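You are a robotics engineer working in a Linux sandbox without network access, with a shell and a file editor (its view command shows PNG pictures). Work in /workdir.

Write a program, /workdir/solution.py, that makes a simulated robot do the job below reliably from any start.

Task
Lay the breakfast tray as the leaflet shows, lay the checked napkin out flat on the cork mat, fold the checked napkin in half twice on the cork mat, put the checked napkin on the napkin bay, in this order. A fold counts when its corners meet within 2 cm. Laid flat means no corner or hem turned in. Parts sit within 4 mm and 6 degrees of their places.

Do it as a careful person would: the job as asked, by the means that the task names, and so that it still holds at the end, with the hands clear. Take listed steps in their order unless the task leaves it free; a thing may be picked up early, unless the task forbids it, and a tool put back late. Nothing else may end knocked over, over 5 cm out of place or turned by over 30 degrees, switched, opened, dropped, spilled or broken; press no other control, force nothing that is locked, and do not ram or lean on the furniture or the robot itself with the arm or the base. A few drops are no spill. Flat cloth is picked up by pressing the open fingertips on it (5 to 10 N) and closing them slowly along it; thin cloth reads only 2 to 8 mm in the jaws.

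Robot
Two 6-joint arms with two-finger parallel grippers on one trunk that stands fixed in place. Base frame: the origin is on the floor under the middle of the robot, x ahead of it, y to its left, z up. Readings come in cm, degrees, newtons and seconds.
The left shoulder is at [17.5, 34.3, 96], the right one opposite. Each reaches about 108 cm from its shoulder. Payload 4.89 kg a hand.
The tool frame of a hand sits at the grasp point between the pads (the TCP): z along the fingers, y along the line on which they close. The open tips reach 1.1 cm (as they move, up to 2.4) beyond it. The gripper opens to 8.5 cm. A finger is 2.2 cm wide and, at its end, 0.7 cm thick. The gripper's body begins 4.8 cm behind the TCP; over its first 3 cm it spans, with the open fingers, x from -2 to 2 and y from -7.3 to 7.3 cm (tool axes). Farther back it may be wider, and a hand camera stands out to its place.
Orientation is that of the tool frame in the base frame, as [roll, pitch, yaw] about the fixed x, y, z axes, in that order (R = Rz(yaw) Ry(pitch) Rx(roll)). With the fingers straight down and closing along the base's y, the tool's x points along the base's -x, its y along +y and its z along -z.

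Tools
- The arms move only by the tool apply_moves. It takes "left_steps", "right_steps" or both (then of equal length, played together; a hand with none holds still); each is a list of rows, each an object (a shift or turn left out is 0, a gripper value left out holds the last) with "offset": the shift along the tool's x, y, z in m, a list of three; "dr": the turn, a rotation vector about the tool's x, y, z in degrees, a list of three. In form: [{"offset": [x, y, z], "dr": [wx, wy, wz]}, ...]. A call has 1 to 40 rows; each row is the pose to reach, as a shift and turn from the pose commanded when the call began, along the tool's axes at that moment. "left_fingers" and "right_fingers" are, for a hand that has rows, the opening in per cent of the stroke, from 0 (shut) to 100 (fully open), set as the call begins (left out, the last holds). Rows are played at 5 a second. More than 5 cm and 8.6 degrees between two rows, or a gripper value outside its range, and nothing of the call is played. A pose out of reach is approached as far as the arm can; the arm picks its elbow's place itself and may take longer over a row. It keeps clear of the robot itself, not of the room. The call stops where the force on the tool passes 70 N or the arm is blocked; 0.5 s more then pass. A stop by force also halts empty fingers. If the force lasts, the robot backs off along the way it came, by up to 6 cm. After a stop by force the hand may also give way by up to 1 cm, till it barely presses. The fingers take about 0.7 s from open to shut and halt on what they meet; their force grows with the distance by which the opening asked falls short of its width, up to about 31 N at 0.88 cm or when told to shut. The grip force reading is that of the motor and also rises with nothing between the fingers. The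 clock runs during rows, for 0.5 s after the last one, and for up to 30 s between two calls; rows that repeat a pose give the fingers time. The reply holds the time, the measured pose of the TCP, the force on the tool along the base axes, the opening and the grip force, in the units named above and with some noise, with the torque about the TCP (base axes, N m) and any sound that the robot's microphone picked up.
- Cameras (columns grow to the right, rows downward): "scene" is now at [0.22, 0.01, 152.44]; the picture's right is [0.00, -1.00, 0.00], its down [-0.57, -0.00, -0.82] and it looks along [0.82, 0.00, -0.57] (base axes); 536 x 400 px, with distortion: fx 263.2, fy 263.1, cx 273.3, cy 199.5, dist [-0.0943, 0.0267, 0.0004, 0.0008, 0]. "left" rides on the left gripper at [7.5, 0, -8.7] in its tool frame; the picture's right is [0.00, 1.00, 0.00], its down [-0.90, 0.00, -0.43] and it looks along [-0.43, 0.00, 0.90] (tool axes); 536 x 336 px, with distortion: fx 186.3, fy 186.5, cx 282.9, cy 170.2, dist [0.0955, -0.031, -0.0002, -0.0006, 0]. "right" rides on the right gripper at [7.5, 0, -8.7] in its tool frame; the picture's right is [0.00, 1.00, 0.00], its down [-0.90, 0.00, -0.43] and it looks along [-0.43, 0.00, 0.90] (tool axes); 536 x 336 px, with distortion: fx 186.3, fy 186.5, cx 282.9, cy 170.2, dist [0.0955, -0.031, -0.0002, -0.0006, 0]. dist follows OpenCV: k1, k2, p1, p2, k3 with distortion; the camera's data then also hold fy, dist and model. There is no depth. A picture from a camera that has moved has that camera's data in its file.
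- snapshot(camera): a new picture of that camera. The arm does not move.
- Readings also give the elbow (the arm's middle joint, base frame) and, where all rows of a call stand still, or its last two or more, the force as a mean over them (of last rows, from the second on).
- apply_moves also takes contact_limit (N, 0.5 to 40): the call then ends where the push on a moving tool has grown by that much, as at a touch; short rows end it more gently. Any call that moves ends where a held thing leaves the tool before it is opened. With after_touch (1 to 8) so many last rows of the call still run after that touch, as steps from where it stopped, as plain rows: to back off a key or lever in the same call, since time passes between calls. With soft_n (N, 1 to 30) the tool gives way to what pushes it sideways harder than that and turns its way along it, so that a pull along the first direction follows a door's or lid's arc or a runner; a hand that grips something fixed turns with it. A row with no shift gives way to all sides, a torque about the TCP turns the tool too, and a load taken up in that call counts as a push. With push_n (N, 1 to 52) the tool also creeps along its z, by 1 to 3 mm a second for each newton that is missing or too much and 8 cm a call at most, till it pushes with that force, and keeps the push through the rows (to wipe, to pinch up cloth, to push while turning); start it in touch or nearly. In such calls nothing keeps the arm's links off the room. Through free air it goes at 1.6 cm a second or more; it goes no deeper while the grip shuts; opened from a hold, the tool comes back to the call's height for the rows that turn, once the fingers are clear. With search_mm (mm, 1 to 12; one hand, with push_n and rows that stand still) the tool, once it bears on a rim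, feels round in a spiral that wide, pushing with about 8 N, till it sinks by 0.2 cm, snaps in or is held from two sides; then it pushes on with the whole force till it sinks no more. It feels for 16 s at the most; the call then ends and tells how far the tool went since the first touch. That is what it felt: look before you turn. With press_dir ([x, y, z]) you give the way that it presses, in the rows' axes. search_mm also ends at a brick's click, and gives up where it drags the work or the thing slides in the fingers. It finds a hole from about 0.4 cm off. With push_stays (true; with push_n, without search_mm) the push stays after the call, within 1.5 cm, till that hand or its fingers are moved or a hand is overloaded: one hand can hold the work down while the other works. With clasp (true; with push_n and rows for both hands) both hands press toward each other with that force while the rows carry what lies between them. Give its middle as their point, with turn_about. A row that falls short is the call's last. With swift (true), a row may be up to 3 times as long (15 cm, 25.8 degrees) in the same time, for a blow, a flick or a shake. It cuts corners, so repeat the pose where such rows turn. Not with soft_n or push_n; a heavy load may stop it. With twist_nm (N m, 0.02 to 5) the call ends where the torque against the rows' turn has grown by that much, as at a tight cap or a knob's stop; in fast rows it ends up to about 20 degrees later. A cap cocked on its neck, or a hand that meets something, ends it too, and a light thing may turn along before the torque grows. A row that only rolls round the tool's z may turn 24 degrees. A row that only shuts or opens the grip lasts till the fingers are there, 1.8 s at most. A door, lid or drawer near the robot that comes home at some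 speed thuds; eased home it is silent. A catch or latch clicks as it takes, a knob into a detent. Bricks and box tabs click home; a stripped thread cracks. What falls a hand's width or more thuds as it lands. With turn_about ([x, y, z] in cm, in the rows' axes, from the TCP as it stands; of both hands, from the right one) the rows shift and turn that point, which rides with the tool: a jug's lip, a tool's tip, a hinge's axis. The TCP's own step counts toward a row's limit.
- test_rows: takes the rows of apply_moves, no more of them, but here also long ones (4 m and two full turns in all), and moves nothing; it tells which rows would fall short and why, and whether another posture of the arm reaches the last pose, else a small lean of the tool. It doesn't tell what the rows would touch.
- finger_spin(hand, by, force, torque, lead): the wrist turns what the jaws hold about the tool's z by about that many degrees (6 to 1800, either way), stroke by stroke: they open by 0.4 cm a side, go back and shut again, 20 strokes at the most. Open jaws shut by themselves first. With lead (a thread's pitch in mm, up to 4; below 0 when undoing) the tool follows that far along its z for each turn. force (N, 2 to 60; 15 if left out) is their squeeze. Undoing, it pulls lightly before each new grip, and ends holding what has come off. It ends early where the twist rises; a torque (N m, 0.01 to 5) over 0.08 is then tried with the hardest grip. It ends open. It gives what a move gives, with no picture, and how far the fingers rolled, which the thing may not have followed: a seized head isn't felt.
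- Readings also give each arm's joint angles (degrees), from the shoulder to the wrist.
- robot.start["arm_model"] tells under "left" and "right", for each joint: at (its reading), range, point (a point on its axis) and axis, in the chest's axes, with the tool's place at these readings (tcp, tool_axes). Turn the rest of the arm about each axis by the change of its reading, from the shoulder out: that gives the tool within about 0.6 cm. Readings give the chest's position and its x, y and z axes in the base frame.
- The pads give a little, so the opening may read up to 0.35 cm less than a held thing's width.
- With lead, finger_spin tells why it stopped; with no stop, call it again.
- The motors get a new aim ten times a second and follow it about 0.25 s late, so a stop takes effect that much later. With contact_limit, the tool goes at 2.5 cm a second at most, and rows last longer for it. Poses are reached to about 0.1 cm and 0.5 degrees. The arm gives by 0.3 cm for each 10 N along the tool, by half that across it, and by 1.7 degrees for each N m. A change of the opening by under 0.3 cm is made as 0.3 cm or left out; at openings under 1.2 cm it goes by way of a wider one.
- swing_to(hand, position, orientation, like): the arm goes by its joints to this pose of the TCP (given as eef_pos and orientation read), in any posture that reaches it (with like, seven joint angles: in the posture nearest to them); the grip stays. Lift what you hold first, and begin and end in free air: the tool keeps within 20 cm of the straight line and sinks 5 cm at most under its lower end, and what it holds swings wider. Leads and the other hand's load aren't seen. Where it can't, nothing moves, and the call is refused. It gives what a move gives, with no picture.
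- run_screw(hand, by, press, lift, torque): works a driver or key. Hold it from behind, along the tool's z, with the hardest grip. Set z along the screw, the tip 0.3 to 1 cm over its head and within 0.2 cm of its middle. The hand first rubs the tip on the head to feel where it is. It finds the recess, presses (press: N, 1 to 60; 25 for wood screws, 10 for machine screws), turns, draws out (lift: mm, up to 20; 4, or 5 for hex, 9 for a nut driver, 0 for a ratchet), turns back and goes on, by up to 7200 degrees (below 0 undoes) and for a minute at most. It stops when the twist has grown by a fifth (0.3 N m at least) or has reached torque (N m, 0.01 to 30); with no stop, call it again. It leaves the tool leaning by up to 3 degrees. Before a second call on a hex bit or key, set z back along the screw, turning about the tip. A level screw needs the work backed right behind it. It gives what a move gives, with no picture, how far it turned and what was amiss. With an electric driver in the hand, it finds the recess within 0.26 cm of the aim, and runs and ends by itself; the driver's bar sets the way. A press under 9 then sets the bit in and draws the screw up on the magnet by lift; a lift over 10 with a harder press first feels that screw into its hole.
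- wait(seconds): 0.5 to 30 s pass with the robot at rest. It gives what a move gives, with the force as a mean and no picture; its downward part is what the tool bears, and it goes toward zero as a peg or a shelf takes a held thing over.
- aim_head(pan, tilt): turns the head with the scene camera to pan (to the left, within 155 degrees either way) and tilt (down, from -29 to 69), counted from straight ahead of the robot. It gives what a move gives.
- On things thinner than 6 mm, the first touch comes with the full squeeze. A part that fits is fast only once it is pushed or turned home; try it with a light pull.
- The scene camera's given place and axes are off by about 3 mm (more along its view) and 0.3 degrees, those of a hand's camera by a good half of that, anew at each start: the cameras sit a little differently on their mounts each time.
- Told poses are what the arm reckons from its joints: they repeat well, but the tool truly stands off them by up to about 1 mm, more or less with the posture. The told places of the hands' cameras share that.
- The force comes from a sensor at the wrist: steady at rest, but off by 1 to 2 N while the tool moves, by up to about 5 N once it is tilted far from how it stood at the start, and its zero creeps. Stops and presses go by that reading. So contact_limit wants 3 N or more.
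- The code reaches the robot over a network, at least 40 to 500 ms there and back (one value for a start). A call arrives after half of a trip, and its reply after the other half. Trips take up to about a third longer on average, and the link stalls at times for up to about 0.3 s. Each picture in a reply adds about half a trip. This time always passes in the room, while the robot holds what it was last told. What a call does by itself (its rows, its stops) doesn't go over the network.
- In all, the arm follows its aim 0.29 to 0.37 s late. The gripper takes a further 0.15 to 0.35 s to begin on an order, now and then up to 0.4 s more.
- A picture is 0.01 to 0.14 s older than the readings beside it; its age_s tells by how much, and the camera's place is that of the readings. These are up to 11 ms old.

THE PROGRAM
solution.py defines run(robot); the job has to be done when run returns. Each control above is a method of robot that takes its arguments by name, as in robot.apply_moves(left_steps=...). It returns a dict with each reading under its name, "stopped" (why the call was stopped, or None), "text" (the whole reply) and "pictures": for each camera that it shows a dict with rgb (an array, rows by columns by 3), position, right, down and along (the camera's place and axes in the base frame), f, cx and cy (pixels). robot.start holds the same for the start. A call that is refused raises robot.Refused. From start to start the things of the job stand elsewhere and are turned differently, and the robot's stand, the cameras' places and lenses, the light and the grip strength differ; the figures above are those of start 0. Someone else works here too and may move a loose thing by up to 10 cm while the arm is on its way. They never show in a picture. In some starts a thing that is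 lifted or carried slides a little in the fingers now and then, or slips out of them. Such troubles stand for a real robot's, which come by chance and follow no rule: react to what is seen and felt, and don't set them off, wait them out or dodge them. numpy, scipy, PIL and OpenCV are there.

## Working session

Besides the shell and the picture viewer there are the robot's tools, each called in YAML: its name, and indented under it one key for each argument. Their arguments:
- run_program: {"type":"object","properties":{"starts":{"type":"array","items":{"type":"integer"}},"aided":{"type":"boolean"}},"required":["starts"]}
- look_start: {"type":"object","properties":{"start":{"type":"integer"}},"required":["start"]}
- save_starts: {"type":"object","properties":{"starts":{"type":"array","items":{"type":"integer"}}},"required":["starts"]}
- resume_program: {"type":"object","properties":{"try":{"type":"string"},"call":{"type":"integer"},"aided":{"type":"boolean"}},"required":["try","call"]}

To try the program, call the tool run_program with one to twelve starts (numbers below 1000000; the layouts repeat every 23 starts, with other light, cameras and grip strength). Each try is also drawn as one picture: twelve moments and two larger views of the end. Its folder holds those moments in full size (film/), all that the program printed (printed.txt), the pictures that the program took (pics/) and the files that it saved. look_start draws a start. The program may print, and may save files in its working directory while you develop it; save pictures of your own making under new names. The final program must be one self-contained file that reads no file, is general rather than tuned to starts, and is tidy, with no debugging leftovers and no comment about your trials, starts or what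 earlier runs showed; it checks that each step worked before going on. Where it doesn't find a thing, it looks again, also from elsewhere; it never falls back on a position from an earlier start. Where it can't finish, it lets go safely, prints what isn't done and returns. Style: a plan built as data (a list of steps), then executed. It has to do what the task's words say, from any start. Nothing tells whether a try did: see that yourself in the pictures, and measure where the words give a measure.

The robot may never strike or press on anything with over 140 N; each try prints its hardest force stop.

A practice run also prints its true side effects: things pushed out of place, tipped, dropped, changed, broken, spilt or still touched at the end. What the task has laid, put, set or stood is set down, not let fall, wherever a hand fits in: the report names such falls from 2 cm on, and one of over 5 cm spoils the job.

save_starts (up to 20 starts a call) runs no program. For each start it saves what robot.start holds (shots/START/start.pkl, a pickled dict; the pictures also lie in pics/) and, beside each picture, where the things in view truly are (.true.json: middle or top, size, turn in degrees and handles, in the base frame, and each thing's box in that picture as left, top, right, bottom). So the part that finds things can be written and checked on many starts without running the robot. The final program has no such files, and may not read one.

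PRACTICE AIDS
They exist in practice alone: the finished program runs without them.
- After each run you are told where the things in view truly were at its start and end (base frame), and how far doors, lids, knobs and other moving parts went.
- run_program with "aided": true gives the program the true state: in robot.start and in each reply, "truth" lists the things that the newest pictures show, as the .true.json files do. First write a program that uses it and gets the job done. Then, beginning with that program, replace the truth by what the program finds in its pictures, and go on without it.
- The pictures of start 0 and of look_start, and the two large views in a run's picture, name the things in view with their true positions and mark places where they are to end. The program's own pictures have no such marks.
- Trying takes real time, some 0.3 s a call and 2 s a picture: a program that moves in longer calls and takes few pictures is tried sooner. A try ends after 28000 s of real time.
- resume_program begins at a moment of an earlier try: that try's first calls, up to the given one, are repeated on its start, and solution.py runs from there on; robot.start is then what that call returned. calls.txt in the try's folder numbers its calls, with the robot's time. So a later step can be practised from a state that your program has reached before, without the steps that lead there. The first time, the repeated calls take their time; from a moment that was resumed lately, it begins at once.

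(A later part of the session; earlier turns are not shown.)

View /workdir/tmp/s.png

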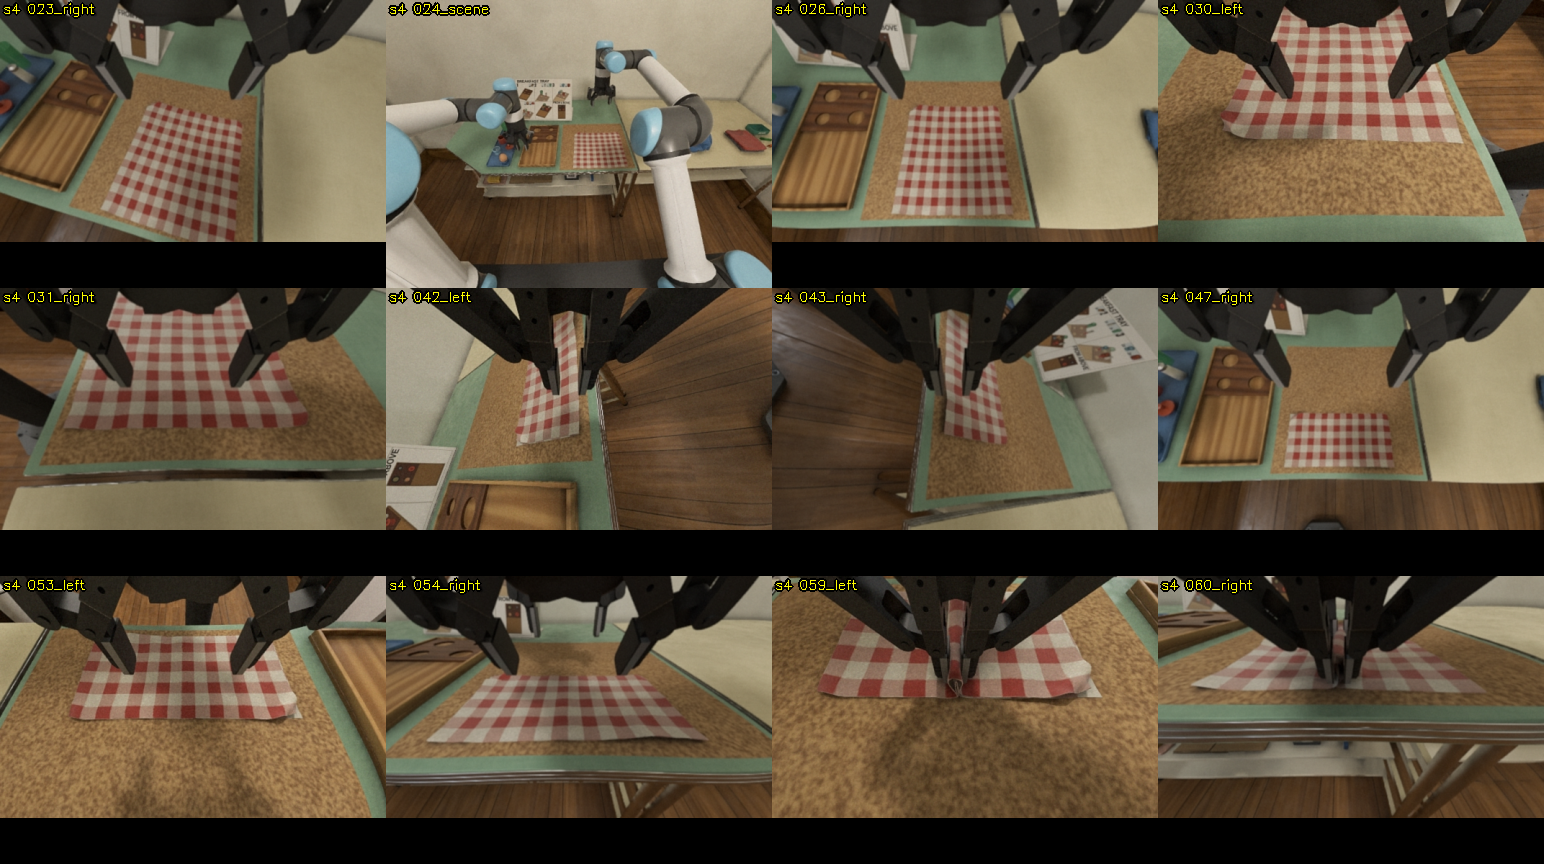

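```bash
cd /workdir/dev; ls; wc -l *.py; cat base.py
```

```text
base.py
cloth.py
e1.py
e10.py
e11.py
e12.py
e13.py
e14.py
e15.py
e16.py
e17.py
e18.py
e19.py
e2.py
e20.py
e21.py
e3.py
e4.py
e5.py
e6.py
e7.py
e8.py
e9.py
ex.py
fold.py
kin.py
lg.sh
mk.sh
see.py
sheet.py
t1.py
t2.py
t3.py
t4.py
t5.py
t6.py
t7.py
tray.py
ut.py
viewrun.py
vis.py
zoom.py
   280 base.py
   232 cloth.py
    23 e1.py
    34 e10.py
    38 e11.py
    30 e12.py
    25 e13.py
    12 e14.py
    15 e15.py
    14 e16.py
    32 e17.py
    43 e18.py
    30 e19.py
    25 e2.py
    50 e20.py
    49 e21.py
    27 e3.py
    24 e4.py
     8 e5.py
    32 e6.py
    52 e7.py
    36 e8.py
    41 e9.py
    40 ex.py
   117 fold.py
    19 kin.py
   143 see.py
    18 sheet.py
    14 t1.py
     9 t2.py
    20 t3.py
    25 t4.py
    19 t5.py
     5 t6.py
    27 t7.py
   201 tray.py
    57 ut.py
    10 viewrun.py
   170 vis.py
    15 zoom.py
  2061 total
from dataclasses import dataclass
from functools import cached_property

import numpy as np
import cv2
from scipy import ndimage, optimize
from scipy.spatial.transform import Rotation as Rot

# Lengths are in cm, angles in degrees, places in the base frame.
HANDS = ("left", "right")
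SIDE = {"left": 1.0, "right": -1.0}
UP = np.array([0.0, 0.0, 1.0])
ARM_BASE, ARM_OFFSET, WRIST_LINK, HAND_LINK, ARM_REACH = np.array([6.0, 42.0, 96.0]), 13.4, 10.0, 24.2, 80.3
STROKE, CAMERA = 8.5, np.array([7.5, 0.0, -8.7])
FINGERS_DOWN = np.diag([-1.0, 1.0, -1.0])


class Trouble(Exception):
    """A step did not work."""


# ---------------------------------------------------------------- geometry

def unit(deg):
    return np.stack([np.cos(np.radians(deg)), np.sin(np.radians(deg))], -1)


def heading(v):
    return float(np.degrees(np.arctan2(v[1], v[0])))


def wrap(angle, about=0.0, period=360.0):
    return (angle - about + period / 2) % period - period / 2 + about


def length(v):
    return np.linalg.norm(v, axis=-1)


def ramp(v, lo, hi):
    return np.clip((v - lo) / (hi - lo), 0, 1)


def circle(radius, z=0.0, count=48):
    return np.c_[radius * unit(np.arange(count) * 360 / count), np.full(count, z)]


def grid(half, step):
    """Level offsets that fill a rectangle."""
    x, y = (np.arange(-h, h + 1e-6, step) for h in np.broadcast_to(half, 2))
    return np.stack(np.meshgrid(x, y, [0.0], indexing="ij"), -1)[:, :, 0]


def pose(place, yaw=0.0, lean=(0.0, 0.0)):
    """A pose is [x, y, z, yaw, lean x, lean y]: fingers down, turned by yaw, then tipped toward lean."""
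    return np.r_[place, yaw, lean].astype(float)


def axes(q):
    return (Rot.from_rotvec([q[5], -q[4], 0], degrees=True) * Rot.from_euler("z", q[3], degrees=True)).as_matrix() @ FINGERS_DOWN


def moved(q, by):
    return q + np.r_[by, np.zeros(6 - len(by))]


def radial(hand, p):
    """Heading from an arm's base to a point."""
    return heading([p[0] - ARM_BASE[0], p[1] - SIDE[hand] * ARM_BASE[1]])


def reaches(hand, q, limit=ARM_REACH):
    z = axes(q)[:, 2]
    wrist = q[:3] - HAND_LINK * z - ARM_BASE * [1, SIDE[hand], 1]
    pan = heading(wrist) + SIDE[hand] * np.degrees(np.arcsin(min(1.0, ARM_OFFSET / length(wrist[:2]))))
    across = np.r_[unit(pan + 90), 0]
    link = np.cross(z, across)
    wrist = wrist - WRIST_LINK * link / length(link)
    return length(wrist - across * (wrist @ across)) < limit and abs(q[3] - pan) < 165


def leaning(hand, place, yaw, level_tips=False, most=70):
    """The most upright pose that the arm reaches there, or None; level_tips keeps both tips at one height."""
    way = radial(hand, place)
    if level_tips:
        way = wrap(yaw, way, 180)
    poses = (pose(place, yaw, tilt * unit(way)) for tilt in np.arange(0, most + 1, 2.0))
    return next((q for q in poses if reaches(hand, q)), None)


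def tip_reach(gap):
    """How far the fingertips stand out beyond the TCP."""
    return 2.4 - 1.3 * (gap / STROKE) ** 2.5


def hand_points(q, gap):
    """Points on the faces of the fingers, the gripper's body and its camera that can meet something below."""
    g, tip = gap / 2, tip_reach(gap)
    finger = [(1.1, g, tip), (1.1, g + 0.8, tip), (1.1, g + 1.4, tip - 1.8), (1.3, g + 1.7, tip - 3.2),
              (1.9, g + 2.8, tip - 4.2), (2.0, 4.8 + 0.6 * g, -4.8), (3.6, 2.0, -5.2)]
    points = [(sx * x, sy * y, z) for x, y, z in finger for sx in (-1, 0, 1) for sy in (-1, 1)]
    points += [(x, y, z) for x, z in ((5.5, -7.3), (8.0, -7.3), (10.0, -8.5), (10.0, -12.0)) for y in (-2.6, 0, 2.6)]
    return q[:3] + np.array(points) @ axes(q).T


def clearance(points, things):
    """The least distance from the points to upright cylinders, each given as (foot, radius, height)."""
    return min([np.maximum(length(points[:, :2] - foot[:2]) - radius, points[:, 2] - foot[2] - height).min()
                for foot, radius, height in things], default=np.inf)


# ---------------------------------------------------------------- cameras

class Picture:
    def __init__(self, data, hands=()):
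        self.rgb = np.ascontiguousarray(data["rgb"], np.uint8)
        self.pos = np.array(data["position"], float)
        u, _, vt = np.linalg.svd(np.array([data["right"], data["down"], data["along"]], float))
        self.R = u @ vt
        self.K = np.array([[data["f"], 0, data["cx"]], [0, data.get("fy", data["f"]), data["cy"]], [0, 0, 1.0]])
        self.dist = np.array(data.get("dist", np.zeros(5)), float)
        self.free = np.zeros(self.rgb.shape[:2], np.uint8)
        self.free[2:-2, 2:-2] = 1
        for q, gap in hands:
            self.blank_hand(q[:3], axes(q), gap)

    def project(self, points):
        c = (np.asarray(points, float) - self.pos) @ self.R.T
        x, y = (c[..., k] / np.maximum(c[..., 2], 1e-3) for k in (0, 1))
        r2 = x * x + y * y
        k1, k2, p1, p2, k3 = self.dist
        gain = 1 + r2 * (k1 + r2 * (k2 + r2 * k3))
        u = x * gain + 2 * p1 * x * y + p2 * (r2 + 2 * x * x)
        v = y * gain + p1 * (r2 + 2 * y * y) + 2 * p2 * x * y
        pixels = np.stack([u * self.K[0, 0] + self.K[0, 2], v * self.K[1, 1] + self.K[1, 2]], -1)
        pixels[r2 > 3.0] = -1e3
        return pixels

    def sample(self, layer, pixels, nearest=False):
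        """A layer's values at pixels of any shape; 0 outside the picture."""
        flat = pixels.reshape(-1, 2).astype(np.float32)
        flat = np.pad(flat, ((0, -len(flat) % 1000), (0, 0))).reshape(-1, 1000, 2)
        values = cv2.remap(layer, flat, None, cv2.INTER_NEAREST if nearest else cv2.INTER_LINEAR)
        return values.reshape(-1, *layer.shape[2:])[:pixels[..., 0].size].reshape(*pixels.shape[:-1], *layer.shape[2:])

    def shows(self, pixels):
        return self.sample(self.free, pixels, True) > 0

    @cached_property
    def log(self):
        return cv2.GaussianBlur(np.log(self.rgb.astype(np.float32) + 8), (0, 0), 0.6)

    @cached_property
    def tint(self):
        """Redness, yellowness and brightness, each counted from those of the green table top."""
        tint = np.dstack([self.log[..., 0] - self.log[..., 1], self.log[..., 1] - self.log[..., 2], self.log.mean(-1)])
        table = (tint[..., 0] < -0.03) & (tint[..., 1] > 0.06) & (tint[..., 2] > 3.9) & (self.free > 0)
        return tint - (np.median(tint[table], 0) if table.sum() > 300 else np.float32([-0.15, 0.22, 4.7]))

    def blank_hand(self, p, r, gap):
        """Marks the pixels that a gripper covers."""
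        def block(*levels):
            return np.array([[s * x, y, z] for x, y0, y1, z in levels for s in (-1, 1) for y in (y0, y1)])
        g, tip = gap / 2, tip_reach(gap) + 0.2
        finger = [block((1.3, g - 0.2, g + 1.0, tip), (1.4, g - 0.2, g + 2.0, tip - 4.0)),
                  block((2.1, g + 0.2, g + 3.2, tip - 3.6), (2.1, 0.6, 5.0 + 0.6 * g, -6.5), (2.1, 0.6, 5.5, -9.0))]
        blocks = finger + [f * [1, -1, 1] for f in finger] + [block((3.6, -4.5, 4.5, -5.2), (4.0, -4.5, 4.5, -9.0))]
        if length(self.pos - p - r @ CAMERA) > 1.5:
            blocks.append(block((7.5, -5, 5, -7.0), (7.5, -5, 5, -30.0)) + [2.5, 0, 0])
        mix = np.linspace(0, 1, 7)[:, None, None, None]
        for b in blocks:
            pixels = self.project(p + (b[:, None] * mix + b[None] * (1 - mix)).reshape(-1, 3) @ r.T)
            pixels = pixels[pixels[:, 0] > -999]
            if len(pixels) > 2:
                cv2.fillConvexPoly(self.free, cv2.convexHull(pixels.astype(np.int32)), 0)


# ---------------------------------------------------------------- motion

class Body:
    """The robot, moved by poses in the base frame."""

    def __init__(self, robot):
        self.robot, self.last = robot, dict(robot.start)
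        self.yaw = {hand: 0.0 for hand in HANDS}
        self.mount_error = {hand: np.zeros(6) for hand in HANDS}

    def call(self, control, **args):
        try:
            self.last.update(getattr(self.robot, control)(**args))
        except self.robot.Refused as refusal:
            raise Trouble(f"{control} was refused: {refusal}") from None

    def at(self, hand):
        r = Rot.from_euler("xyz", self.last[hand + "_orientation"], degrees=True).as_matrix()
        lean = np.degrees(np.arccos(np.clip(-r[2, 2], -1, 1))) * unit(heading(r[:, 2]))
        turn = axes(pose(np.zeros(3), 0, lean)).T @ r
        self.yaw[hand] = wrap(-heading(turn[:, 0]), self.yaw[hand])
        return pose(self.last[hand + "_eef_pos"], self.yaw[hand], lean)

    def gap(self, hand):
        return self.last[hand + "_finger_gap"]

    def force(self, hand):
        return np.array(self.last[hand + "_ft_force"], float)

    def snap(self, camera):
        self.call("snapshot", camera=camera)
        pic = Picture(self.last["pictures"][camera], [(self.at(h), self.gap(h)) for h in HANDS])
        if camera in HANDS:
            shift, turn = self.mount_error[camera].reshape(2, 3) @ axes(self.at(camera)).T
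            pic.pos, pic.R = pic.pos + shift, Rot.from_rotvec(turn).apply(pic.R)
        return pic

    def play(self, rows, gaps=None, **options):
        """Plays up to 40 poses for each hand in rows."""
        for hand, poses in rows.items():
            q0 = self.at(hand)
            r0 = axes(q0)
            options[hand + "_steps"] = [
                {"offset": (r0.T @ (q[:3] - q0[:3]) / 100).tolist(),
                 "dr": Rot.from_matrix(r0.T @ axes(q)).as_rotvec(degrees=True).tolist()} for q in poses]
            if gaps and hand in gaps:
                options[hand + "_fingers"] = float(np.clip(100 * gaps[hand] / STROKE, 0, 100))
            self.yaw[hand] = (q0[3] + poses[-1][3]) / 2
        self.call("apply_moves", **options)
        return self.last["stopped"]

    def go(self, ways, gaps=None, step=4.5, rest=0, **options):
        """Moves hands together through their lists of poses; returns why the move was stopped, or None."""
        ways = {h: np.atleast_2d(w) for h, w in ways.items()}
        rows = {h: [self.at(h)] for h in ways}
        for leg in range(max(len(w) for w in ways.values())):
            ends = {h: (rows[h][-1], w[min(leg, len(w) - 1)]) for h, w in ways.items()}
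            n = int(np.ceil(max(max(length(b[:3] - a[:3]) / step, length(b[3:] - a[3:]) / 7.5, 1e-3)
                                for a, b in ends.values())))
            for h, (a, b) in ends.items():
                rows[h] += [a + (b - a) * k / n for k in range(1, n + 1)]
        rows = {h: r[1:] + r[-1:] * rest for h, r in rows.items()}
        for first in range(0, len(next(iter(rows.values()))), 38):
            part = {h: r[first:first + 38] for h, r in rows.items()}
            if self.play(part, gaps if first == 0 else None, **options):
                return self.last["stopped"]
            if "push_n" not in options and any(length(self.at(h)[:3] - r[-1][:3]) > 0.9 for h, r in part.items()):
                return "the arm fell short"
        return None

    def move(self, ways, gaps=None, **options):
        """Like go, for moves that nothing should stop."""
        stop = self.go(ways, gaps, **options)
        if stop:
            raise Trouble(stop)

    def stay(self, hands, gap=None, rows=2, **options):
        gaps = None if gap is None else {h: gap for h in hands}
        return self.play({h: [self.at(h)] * rows for h in hands}, gaps, **options)

    def raise_to(self, hands, z):
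        low = {h: moved(self.at(h), (z - self.at(h)[2]) * UP) for h in hands if self.at(h)[2] < z - 0.5}
        return self.go({h: within_reach(h, q) for h, q in low.items()}) if low else None


def within_reach(hand, q):
    """The pose, leaned further if the arm needs that."""
    way = unit(radial(hand, q))
    for extra in np.arange(0, 60, 2.0):
        if reaches(hand, q + np.r_[0, 0, 0, 0, extra * way]):
            return q + np.r_[0, 0, 0, 0, extra * way]
    raise Trouble(f"the {hand} arm does not reach {q[:3].round()}")


def view_pose(hand, target, distance, yaw=None, least=-10):
    """A pose from which the hand's camera sees the target clear of the fingers, from as steeply as it can."""
    yaw = 0.7 * radial(hand, target) if yaw is None else yaw
    for tilt in np.arange(least, 50, 2.0):
        q = pose(target, yaw, tilt * unit(yaw))
        q[:3] -= distance * axes(pose(target, yaw, (tilt + 9.5) * unit(yaw)))[:, 2] + axes(q) @ CAMERA
        if reaches(hand, q):
            break
    return q
```

```bash
cd /workdir/dev; cat vis.py; cat see.py
```

```text
# ---------------------------------------------------------------- seeing the napkin

TABLE_Z, MAT_HALF, NAPKIN, CHECK = 74.0, 21.5, 31.2, 1.95


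class TopView:
    """A picture redrawn as a map of a level plane: rows along x, columns along y."""

    def __init__(self, pic, centre, half, z=TABLE_Z, res=0.1):
        self.pic, self.res, self.origin = pic, res, np.asarray(centre, float)[:2] - half
        steps = np.arange(0, 2 * half, res)
        self.xy = self.origin + np.stack(np.meshgrid(steps, steps, indexing="ij"), -1)
        px = pic.project(np.dstack([self.xy, np.full(self.xy.shape[:2], z)])).astype(np.float32)
        self.rgb = cv2.remap(pic.rgb, px[..., 0], px[..., 1], cv2.INTER_LINEAR)
        self.seen = cv2.remap(pic.free, px[..., 0], px[..., 1], cv2.INTER_NEAREST) > 0
        log = np.log(cv2.GaussianBlur(self.rgb.astype(np.float32), (0, 0), 0.1 / res) + 5)
        self.red, self.yellow, self.light = log[..., 0] - log[..., 1], log[..., 1] - log[..., 2], log.mean(-1)

    def at(self, layer, xy):
        ij = (np.asarray(xy) - self.origin) / self.res
        return ndimage.map_coordinates(layer, [ij[..., 0], ij[..., 1]], order=1, mode="nearest", output=float)

    def square(self, centre, half):
        return (np.abs(self.xy - np.asarray(centre)[:2]) < half).all(-1)

    def outline(self, mask):
        found = cv2.findContours(mask.astype(np.uint8), cv2.RETR_EXTERNAL, cv2.CHAIN_APPROX_NONE)[0]
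        return self.origin + max(found, key=cv2.contourArea)[:, 0, ::-1] * self.res


class Corner:
    def __init__(self, tip, edges, kind, score, clean):
        self.tip, self.edges, self.kind, self.score, self.clean = tip, edges, kind, score, clean
        inward = (edges / np.linalg.norm(edges, axis=1, keepdims=True)).sum(0)
        self.inward = inward / np.linalg.norm(inward)


class ClothView(TopView):
    """The napkin on the cork mat: its outline, its checks and its free corners."""

    def __init__(self, pic, mat, centre=None, half=30.0, res=0.1):
        super().__init__(pic, mat if centre is None else centre, half, res=res)
        on_mat = self.square(mat, MAT_HALF - 0.5)
        self.cloth = np.zeros_like(on_mat)
        self.area = 0.0
        whole = TopView(pic, mat, MAT_HALF - 0.5, res=0.2)
        if whole.seen.sum() < 200:
            return
        cork = whole.seen & (whole.yellow > np.percentile(whole.yellow[whole.seen], 94) - 0.17)
        self.red -= np.median(whole.red[cork])
        self.yellow -= np.median(whole.yellow[cork])
        self.light -= np.median(whole.light[cork])
        self.cover = np.where(on_mat, ramp(self.yellow, -0.08, -0.26),
                              ramp(self.yellow, -0.22, -0.31) * ramp(self.red, -0.42, -0.33))
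        self.cover = np.maximum(self.cover, ramp(self.red, 0.25, 0.4) * (self.yellow < -0.05)) * self.seen
        solid = ndimage.binary_opening(self.cover > 0.5, iterations=int(round(0.2 / res)))
        labels, n = ndimage.label(solid)
        reds = ndimage.sum((self.red > 0.35) & self.square(mat, MAT_HALF + 1), labels, np.arange(1, n + 1)) * res ** 2
        if n and reds.max() > 1.0:
            near = ndimage.binary_dilation(labels == 1 + np.argmax(reds), iterations=int(round(0.3 / res)))
            self.cloth = ndimage.binary_fill_holes(near & (self.cover > 0.5))
            self.area = self.cloth.sum() * res ** 2
            self.middle = self.xy[self.cloth].mean(0)
        inside = np.where(ndimage.binary_erosion(self.cloth), 1.0, self.cover * ndimage.binary_dilation(self.cloth))
        white, red = ramp(self.red, -0.07, -0.19), ramp(self.red, 0.15, 0.35)
        self.tones = [white * inside, (1 - white - red) * inside, red * inside]
        self.bare = np.where(self.seen, 1 - inside, 0.4)

    def wave(self, headings, about=None, within=None):
        """The stripes that run across each heading: their strength and their phase at the point about."""
        use = self.cloth & self.seen
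        if within:
            use &= length(self.xy - about) < within
        skip = max(1, int(0.3 / self.res))
        use, xy, red = (a[::skip, ::skip] for a in (use, self.xy, self.red))
        if use.sum() < 20:
            return np.zeros(np.shape(headings), complex)
        along = (xy[use] - (self.middle if about is None else about)) @ unit(headings).T
        return (red[use] - red[use].mean()) @ np.exp(-1j * np.pi * along / CHECK) / use.sum()

    def grain(self, about=None, within=None):
        """The heading of the checks' lines that is nearest to straight ahead."""
        best = 0.0
        for steps in (np.arange(-45, 45, 1.5), np.arange(-1.5, 1.5, 0.1)):
            strength = sum(abs(self.wave(best + steps + k, about, within)) for k in (0, 90))
            best += steps[np.argmax(strength)]
        return best

    def on_line(self, point, way, within=5.0):
        """The point, shifted along the heading way onto the nearest line between two rows of checks."""
        phase = np.degrees(np.angle(self.wave(np.array(way), point, within)))
        return point - wrap(phase + 90, 0, 180) / 180 * CHECK * unit(way)

    def peaks(self, span=1.5, widest=128.0):
        """Sharp points of the outline, each with the headings of its two sides."""
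        if not self.area:
            return []
        line = ndimage.gaussian_filter1d(self.outline(self.cloth), 0.1 / self.res, axis=0, mode="wrap")
        k = int(span / self.res / 1.15)
        back, ahead = np.roll(line, k, 0) - line, np.roll(line, -k, 0) - line
        cos = (back * ahead).sum(1) / (np.linalg.norm(back, axis=1) * np.linalg.norm(ahead, axis=1) + 1e-9)
        cos[self.at(self.cloth.astype(float), line + (back + ahead) / 3) < 0.5] = -1
        best = (cos == ndimage.maximum_filter1d(cos, k + 1, mode="wrap")) & (cos > np.cos(np.radians(widest)))
        return [(line[i], heading(back[i]), heading(ahead[i])) for i in np.flatnonzero(best)]

    def corners(self):
        """Fits the pattern of a corner (two by two checks with bare ground around) to every peak."""
        ticks = (np.arange(2)[:, None] + [0.15, 0.5, 0.85]).ravel()
        inner = np.stack(np.meshgrid(ticks, ticks), -1).reshape(-1, 2)
        rim = np.array([[s, t] for s in np.r_[-0.2, ticks] for t in (-0.14, -0.35)])
        outer = np.vstack([rim, rim[:, ::-1]])
        w_in, w_out = np.exp(-0.45 * inner.sum(1)), np.exp(-0.7 * outer.max(1))
        odd = inner.astype(int)
        patterns = [(odd[:, 0] ^ i) + (odd[:, 1] ^ j) for i in (0, 1) for j in (0, 1)]

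        def rate(q):
            edges = CHECK * q[:, 4:6, None] * unit(q[:, 2:4])
            at_in, at_out = (q[:, None, :2] + pts @ edges for pts in (inner, outer))
            tones = np.stack([self.at(t, at_in) for t in self.tones])
            match = np.stack([tones[p, :, np.arange(len(p))].T @ w_in for p in patterns]) / w_in.sum()
            bare = self.at(self.bare, at_out) @ w_out / w_out.sum()
            skew = np.abs(np.cos(np.radians(q[:, 2] - q[:, 3])))
            strain = ((q[:, 4:6] - 1) ** 2).sum(1) + 0.6 * skew ** 2
            return match.max(0) * bare - 0.45 * strain, match.argmax(0), bare, edges

        rng = np.random.default_rng(0)
        found = []
        for tip, one, two in self.peaks():
            q = np.r_[tip, one, two, 1, 1]
            for spread in (1, 1, 0.7, 0.5, 0.3, 0.2):
                tries = np.vstack([q, q + rng.normal(size=(90, 6)) * spread * [0.12, 0.12, 6, 6, 0.08, 0.08]])
                score, kind, bare, edges = rate(tries)
                i = np.argmax(score)
                q = tries[i]
            found.append(Corner(q[:2], edges[i], (0, 1, 1, 2)[kind[i]], score[i], bare[i]))
        found.sort(key=lambda c: -c.score)
        return [c for i, c in enumerate(found) if all(np.linalg.norm(c.tip - d.tip) > 1.5 for d in found[:i])]

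    def quad(self):
        """The outline as four straight hems."""
        line = self.outline(self.cloth)
        normals = unit(self.grain() + np.array([0, 90, 180, 270]))
        slopes = np.arange(-0.1, 0.101, 0.01)
        hems, dents = [], []
        for k in range(4):
            out, run = (line - self.middle) @ normals[k], (line - self.middle) @ normals[(k + 1) % 4]
            side = (out > 0.5 * out.max()) & (run > run.min() + 3.5) & (run < run.max() - 3.5)
            level = out[side] - slopes[:, None] * run[side]
            offsets = np.percentile(level, [50, 70, 85], axis=1)
            miss = level - offsets[..., None]
            cost = (np.minimum(np.abs(miss), 0.5) + np.maximum(miss - 0.5, 0)).mean(-1) + 0.3 * np.abs(slopes)
            i, j = np.unravel_index(np.argmin(cost), cost.shape)
            hems.append(np.r_[normals[k] - slopes[j] * normals[(k + 1) % 4], offsets[i, j]])
            dents.append(-np.percentile(miss[i, j], 3))
        pairs = [np.array([hems[k], hems[(k + 1) % 4]]) for k in range(4)]
        return Quad(self.middle + [np.linalg.solve(p[:, :2], p[:, 2]) for p in pairs], line, max(dents))


class Quad:
    """Where the hems meet (far left, near left, near right, far right), and how far the cloth stays short of that."""

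    def __init__(self, tips, outline, dent):
        self.tips, self.dent, self.middle = tips, dent, tips.mean(0)
        self.sides = length(tips - np.roll(tips, 1, 0))
        runs = [np.roll(tips, k, 0) - tips for k in (1, -1)]
        inward = sum(r / length(r)[:, None] for r in runs)
        self.inward = inward / length(inward)[:, None]
        self.short = np.array([((outline - t) @ i).min() for t, i in zip(tips, self.inward)])


# ---------------------------------------------------------------- seeing the trays and the crockery

TRAY_SIZE, TRAY_FLOOR, TRAY_RIM, WELL_TOP = (38.0, 21.0), 74.6, 75.8, 75.0
MAT_SIZE = (2 * MAT_HALF, 2 * MAT_HALF)
CROCKERY_FLOOR, BAY = 74.4, np.array([-8.4, 0.0])

# Ranges of redness, yellowness and brightness (see Picture.tint).
COLOURS = {"green": [(-0.55, -0.16), (-0.12, 0.4), (-1.2, 0.3)],
           "white": [(0.10, 0.27), (-0.28, -0.05), (-0.3, 1.5)],
           "red": [(0.62, 1.4), (-0.15, 0.3), (-1.0, 0.8)],
           "marmalade": [(0.6, 1.4), (0.3, 1.8), (-2.0, -0.2)],
           "pale blue": [(-0.15, 0.06), (-0.31, -0.13), (-1.5, 0.8)],
           "shell": [(0.39, 0.56), (0.07, 0.27), (-0.5, 0.6)]}


@dataclass(eq=False)
class Part:
    """A round thing. Rings are (height over its foot, radius)."""
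    name: str
    outline: list       # rings that span its silhouette
    rims: list          # rings that show as edges from above
    patches: list       # rings with their colour
    grip: tuple         # where it is held: height, width, and depth between the fingers

    @property
    def height(self):
        return max(z for z, _ in self.outline)

    @property
    def radius(self):
        return max(r for _, r in self.outline)


EGG_RINGS = [(2.55 - (2.55 if a < 90 else 3.05) * unit(a)[0], 2.15 * unit(a)[1]) for a in range(45, 181, 9)]
GLASS = Part("juice glass", [(0, 2.38), (7.5, 2.8)], [(7.5, 2.8)], [(1.5, 1.6, "green"), (6, 2, "green")], (7.0, 5.6, 2.8))
SALT = Part("salt shaker", [(0, 1.4), (0.4, 1.5), (2, 1.48), (5.7, 1.25), (6.5, 0.7)], [],
            [(1, 0.9, "white"), (2.5, 0.9, "white")], (3.2, 2.9, 1.0))
POT = Part("marmalade pot", [(0, 2.35), (4.4, 2.4)], [(4.4, 2.4), (4.4, 1.95)],
           [(4.4, 2.18, "red"), (3.8, 0.9, "marmalade")], (3.4, 4.8, 1.2))
CUP = Part("egg cup", [(0, 1.9), (3.8, 2.35)], [(3.8, 2.35), (3.8, 1.95)],
           [(3.8, 2.15, "pale blue"), (3.5, 1.1, "pale blue")], (3.7, 4.7, 1.5))
LID = Part("marmalade pot lid", [(0.6, 2.45), (0.9, 2.45), (2.9, 0.6)], [],
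           [(0.9, 1.9, "red"), (1.2, 1.0, "red"), (2.4, 0.3, "red")], (2.3, 1.5, 0.6))
EGG = Part("boiled egg", EGG_RINGS, [], [(2.7, 1.6, "shell"), (4, 0.7, "shell")], (2.55, 4.3, 0.5))
PARTS = (SALT, GLASS, CUP, POT, EGG, LID)

# The wells of the breakfast tray: place from the tray's middle, and radius.
WELLS = {"far left": (14.25, 4.75, 2.52), "far right": (14.62, -5.27, 1.63),
         "near left": (5.65, 4.95, 2.05), "near right": (6.05, -5.03, 2.55)}


def find_board(pic, size, around, within, step):
    """The middle of a wooden or cork rectangle on the green table, or None."""
    half = np.array(size) / 2
    places = np.r_[around[:2], TABLE_Z + 0.3] + grid(half + within + 3, step)
    pixels = pic.project(places)
    red, yellow, _ = np.moveaxis(pic.sample(pic.tint, pixels), -1, 0)
    warm = ramp(red, 0.15, 0.28) * ramp(yellow, -0.5, -0.3) * pic.shows(pixels)
    green = ramp(np.hypot(red, yellow), 0.22, 0.12) * pic.shows(pixels)

    def total(layer, grown):
        box = 2 * np.round((half + grown) / step).astype(int) + 1
        return ndimage.uniform_filter(layer, box, mode="constant") * box.prod()

    def band(layer, inner, outer):
        return (total(layer, outer) - total(layer, inner)) / (total(np.ones_like(layer), outer) - total(np.ones_like(layer), inner)).max()

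    score = band(warm - green, -2, 0) + band(green - warm, 0, 2) + band(warm - green, -half.min(), 0)
    best = np.unravel_index(np.argmax(score), score.shape)
    return places[best][:2] if score[best] > 1.5 else None


def find_well(pic, near, radius):
    """The middle of an empty well's rim, or None."""
    rays = circle(1.0)
    middle = np.r_[near[:2], WELL_TOP]
    for slack in (1.0, 0.6):
        points = middle + rays[:, None] * (radius + np.arange(slack, -slack, -0.03))[:, None]
        pixels = pic.project(points)
        slope = length(ndimage.gaussian_filter1d(pic.sample(pic.log, pixels), 1.5, axis=1, order=1))
        edges = (slope == ndimage.maximum_filter1d(slope, 5, axis=1)) & (slope > 0.45 * slope.max(1, keepdims=True))
        edges[:, :2] = False
        rim = points[np.arange(len(rays)), edges.argmax(1), :2][pic.shows(pixels).all(1) & edges.any(1)]
        if len(rim) < 36:
            return None
        fit = optimize.least_squares(lambda c: length(rim - c[:2]) - c[2], np.r_[middle[:2], radius], loss="cauchy", f_scale=0.06)
        middle[:2] = fit.x[:2]
    return middle if np.median(np.abs(fit.fun)) < 0.08 and abs(fit.x[2] - radius) < 0.2 else None


def colour_match(pic, part, feet):
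    """How well the picture has the part's colours if it stands at each of these places (0 to 1)."""
    shares = []
    for z, radius, colour in part.patches:
        pixels = pic.project(feet[..., None, :] + circle(radius, z, 10))
        low, high = np.array(COLOURS[colour]).T
        tint = pic.sample(pic.tint, pixels)
        match = ramp(np.maximum(low - tint, tint - high).max(-1), 0.06, 0.0)
        shares.append((match * pic.shows(pixels)).mean(-1))
    return np.prod(shares, axis=0) ** (1 / len(shares))


def contour(pic, part, foot):
    """Points of the part that show as edges, from its foot, and the edges' normals in the picture."""
    cloud = np.vstack([circle(r, z) for z, r in part.outline])
    hull = cloud[cv2.convexHull(pic.project(foot + cloud).astype(np.float32), returnPoints=False).ravel()]
    points, normals = [], []
    for loop in [hull] + [circle(r, z) for z, r in part.rims]:
        loop = np.vstack([loop, loop[:1]])
        run = np.r_[0, np.cumsum(length(np.diff(pic.project(foot + loop), axis=0)))]
        loop = np.stack([np.interp(np.linspace(0, run[-1], 48, endpoint=False), run, c) for c in loop.T], -1)
        along = pic.project(foot + np.roll(loop, 1, 0)) - pic.project(foot + np.roll(loop, -1, 0))
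        points.append(loop)
        normals.append(along[:, ::-1] * [1, -1] / (length(along)[:, None] + 1e-9))
    return np.vstack(points), np.vstack(normals)


def edge_match(pic, part, foot, offsets):
    """How sharply the part's edges show if it stands at each offset from foot (0 to 1)."""
    points, normals = contour(pic, part, foot)
    pixels = pic.project(foot + offsets[..., None, :] + points)
    step = length(pic.sample(pic.log, pixels + normals) - pic.sample(pic.log, pixels - normals))
    shown = pic.shows(pixels)
    return (step / (step + 0.4) * shown).sum(-1) / np.maximum(shown.sum(-1), 0.6 * len(points))


def find_part(pic, part, around, within):
    """Where the part stands upright, at the height of around: (foot, score), or None."""
    feet = around + grid(within, 0.4)
    match = ndimage.gaussian_filter(colour_match(pic, part, feet), 0.8)
    peaks = np.flatnonzero((match == ndimage.maximum_filter(match, 5)) & (match > 0.3))
    found = []
    for foot in feet.reshape(-1, 3)[peaks[np.argsort(-match.ravel()[peaks])][:8]]:
        for half, step in ((1.2, 0.12), (0.16, 0.02)):
            offsets = grid(half, step).reshape(-1, 3)
            score = edge_match(pic, part, foot, offsets)
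            if step > 0.1:
                score *= colour_match(pic, part, foot + offsets) ** 0.5
            foot = foot + offsets[np.argmax(score)]
        found.append((foot, score.max() * colour_match(pic, part, foot) ** 0.5))
    return max(found, key=lambda f: f[1], default=None)
```

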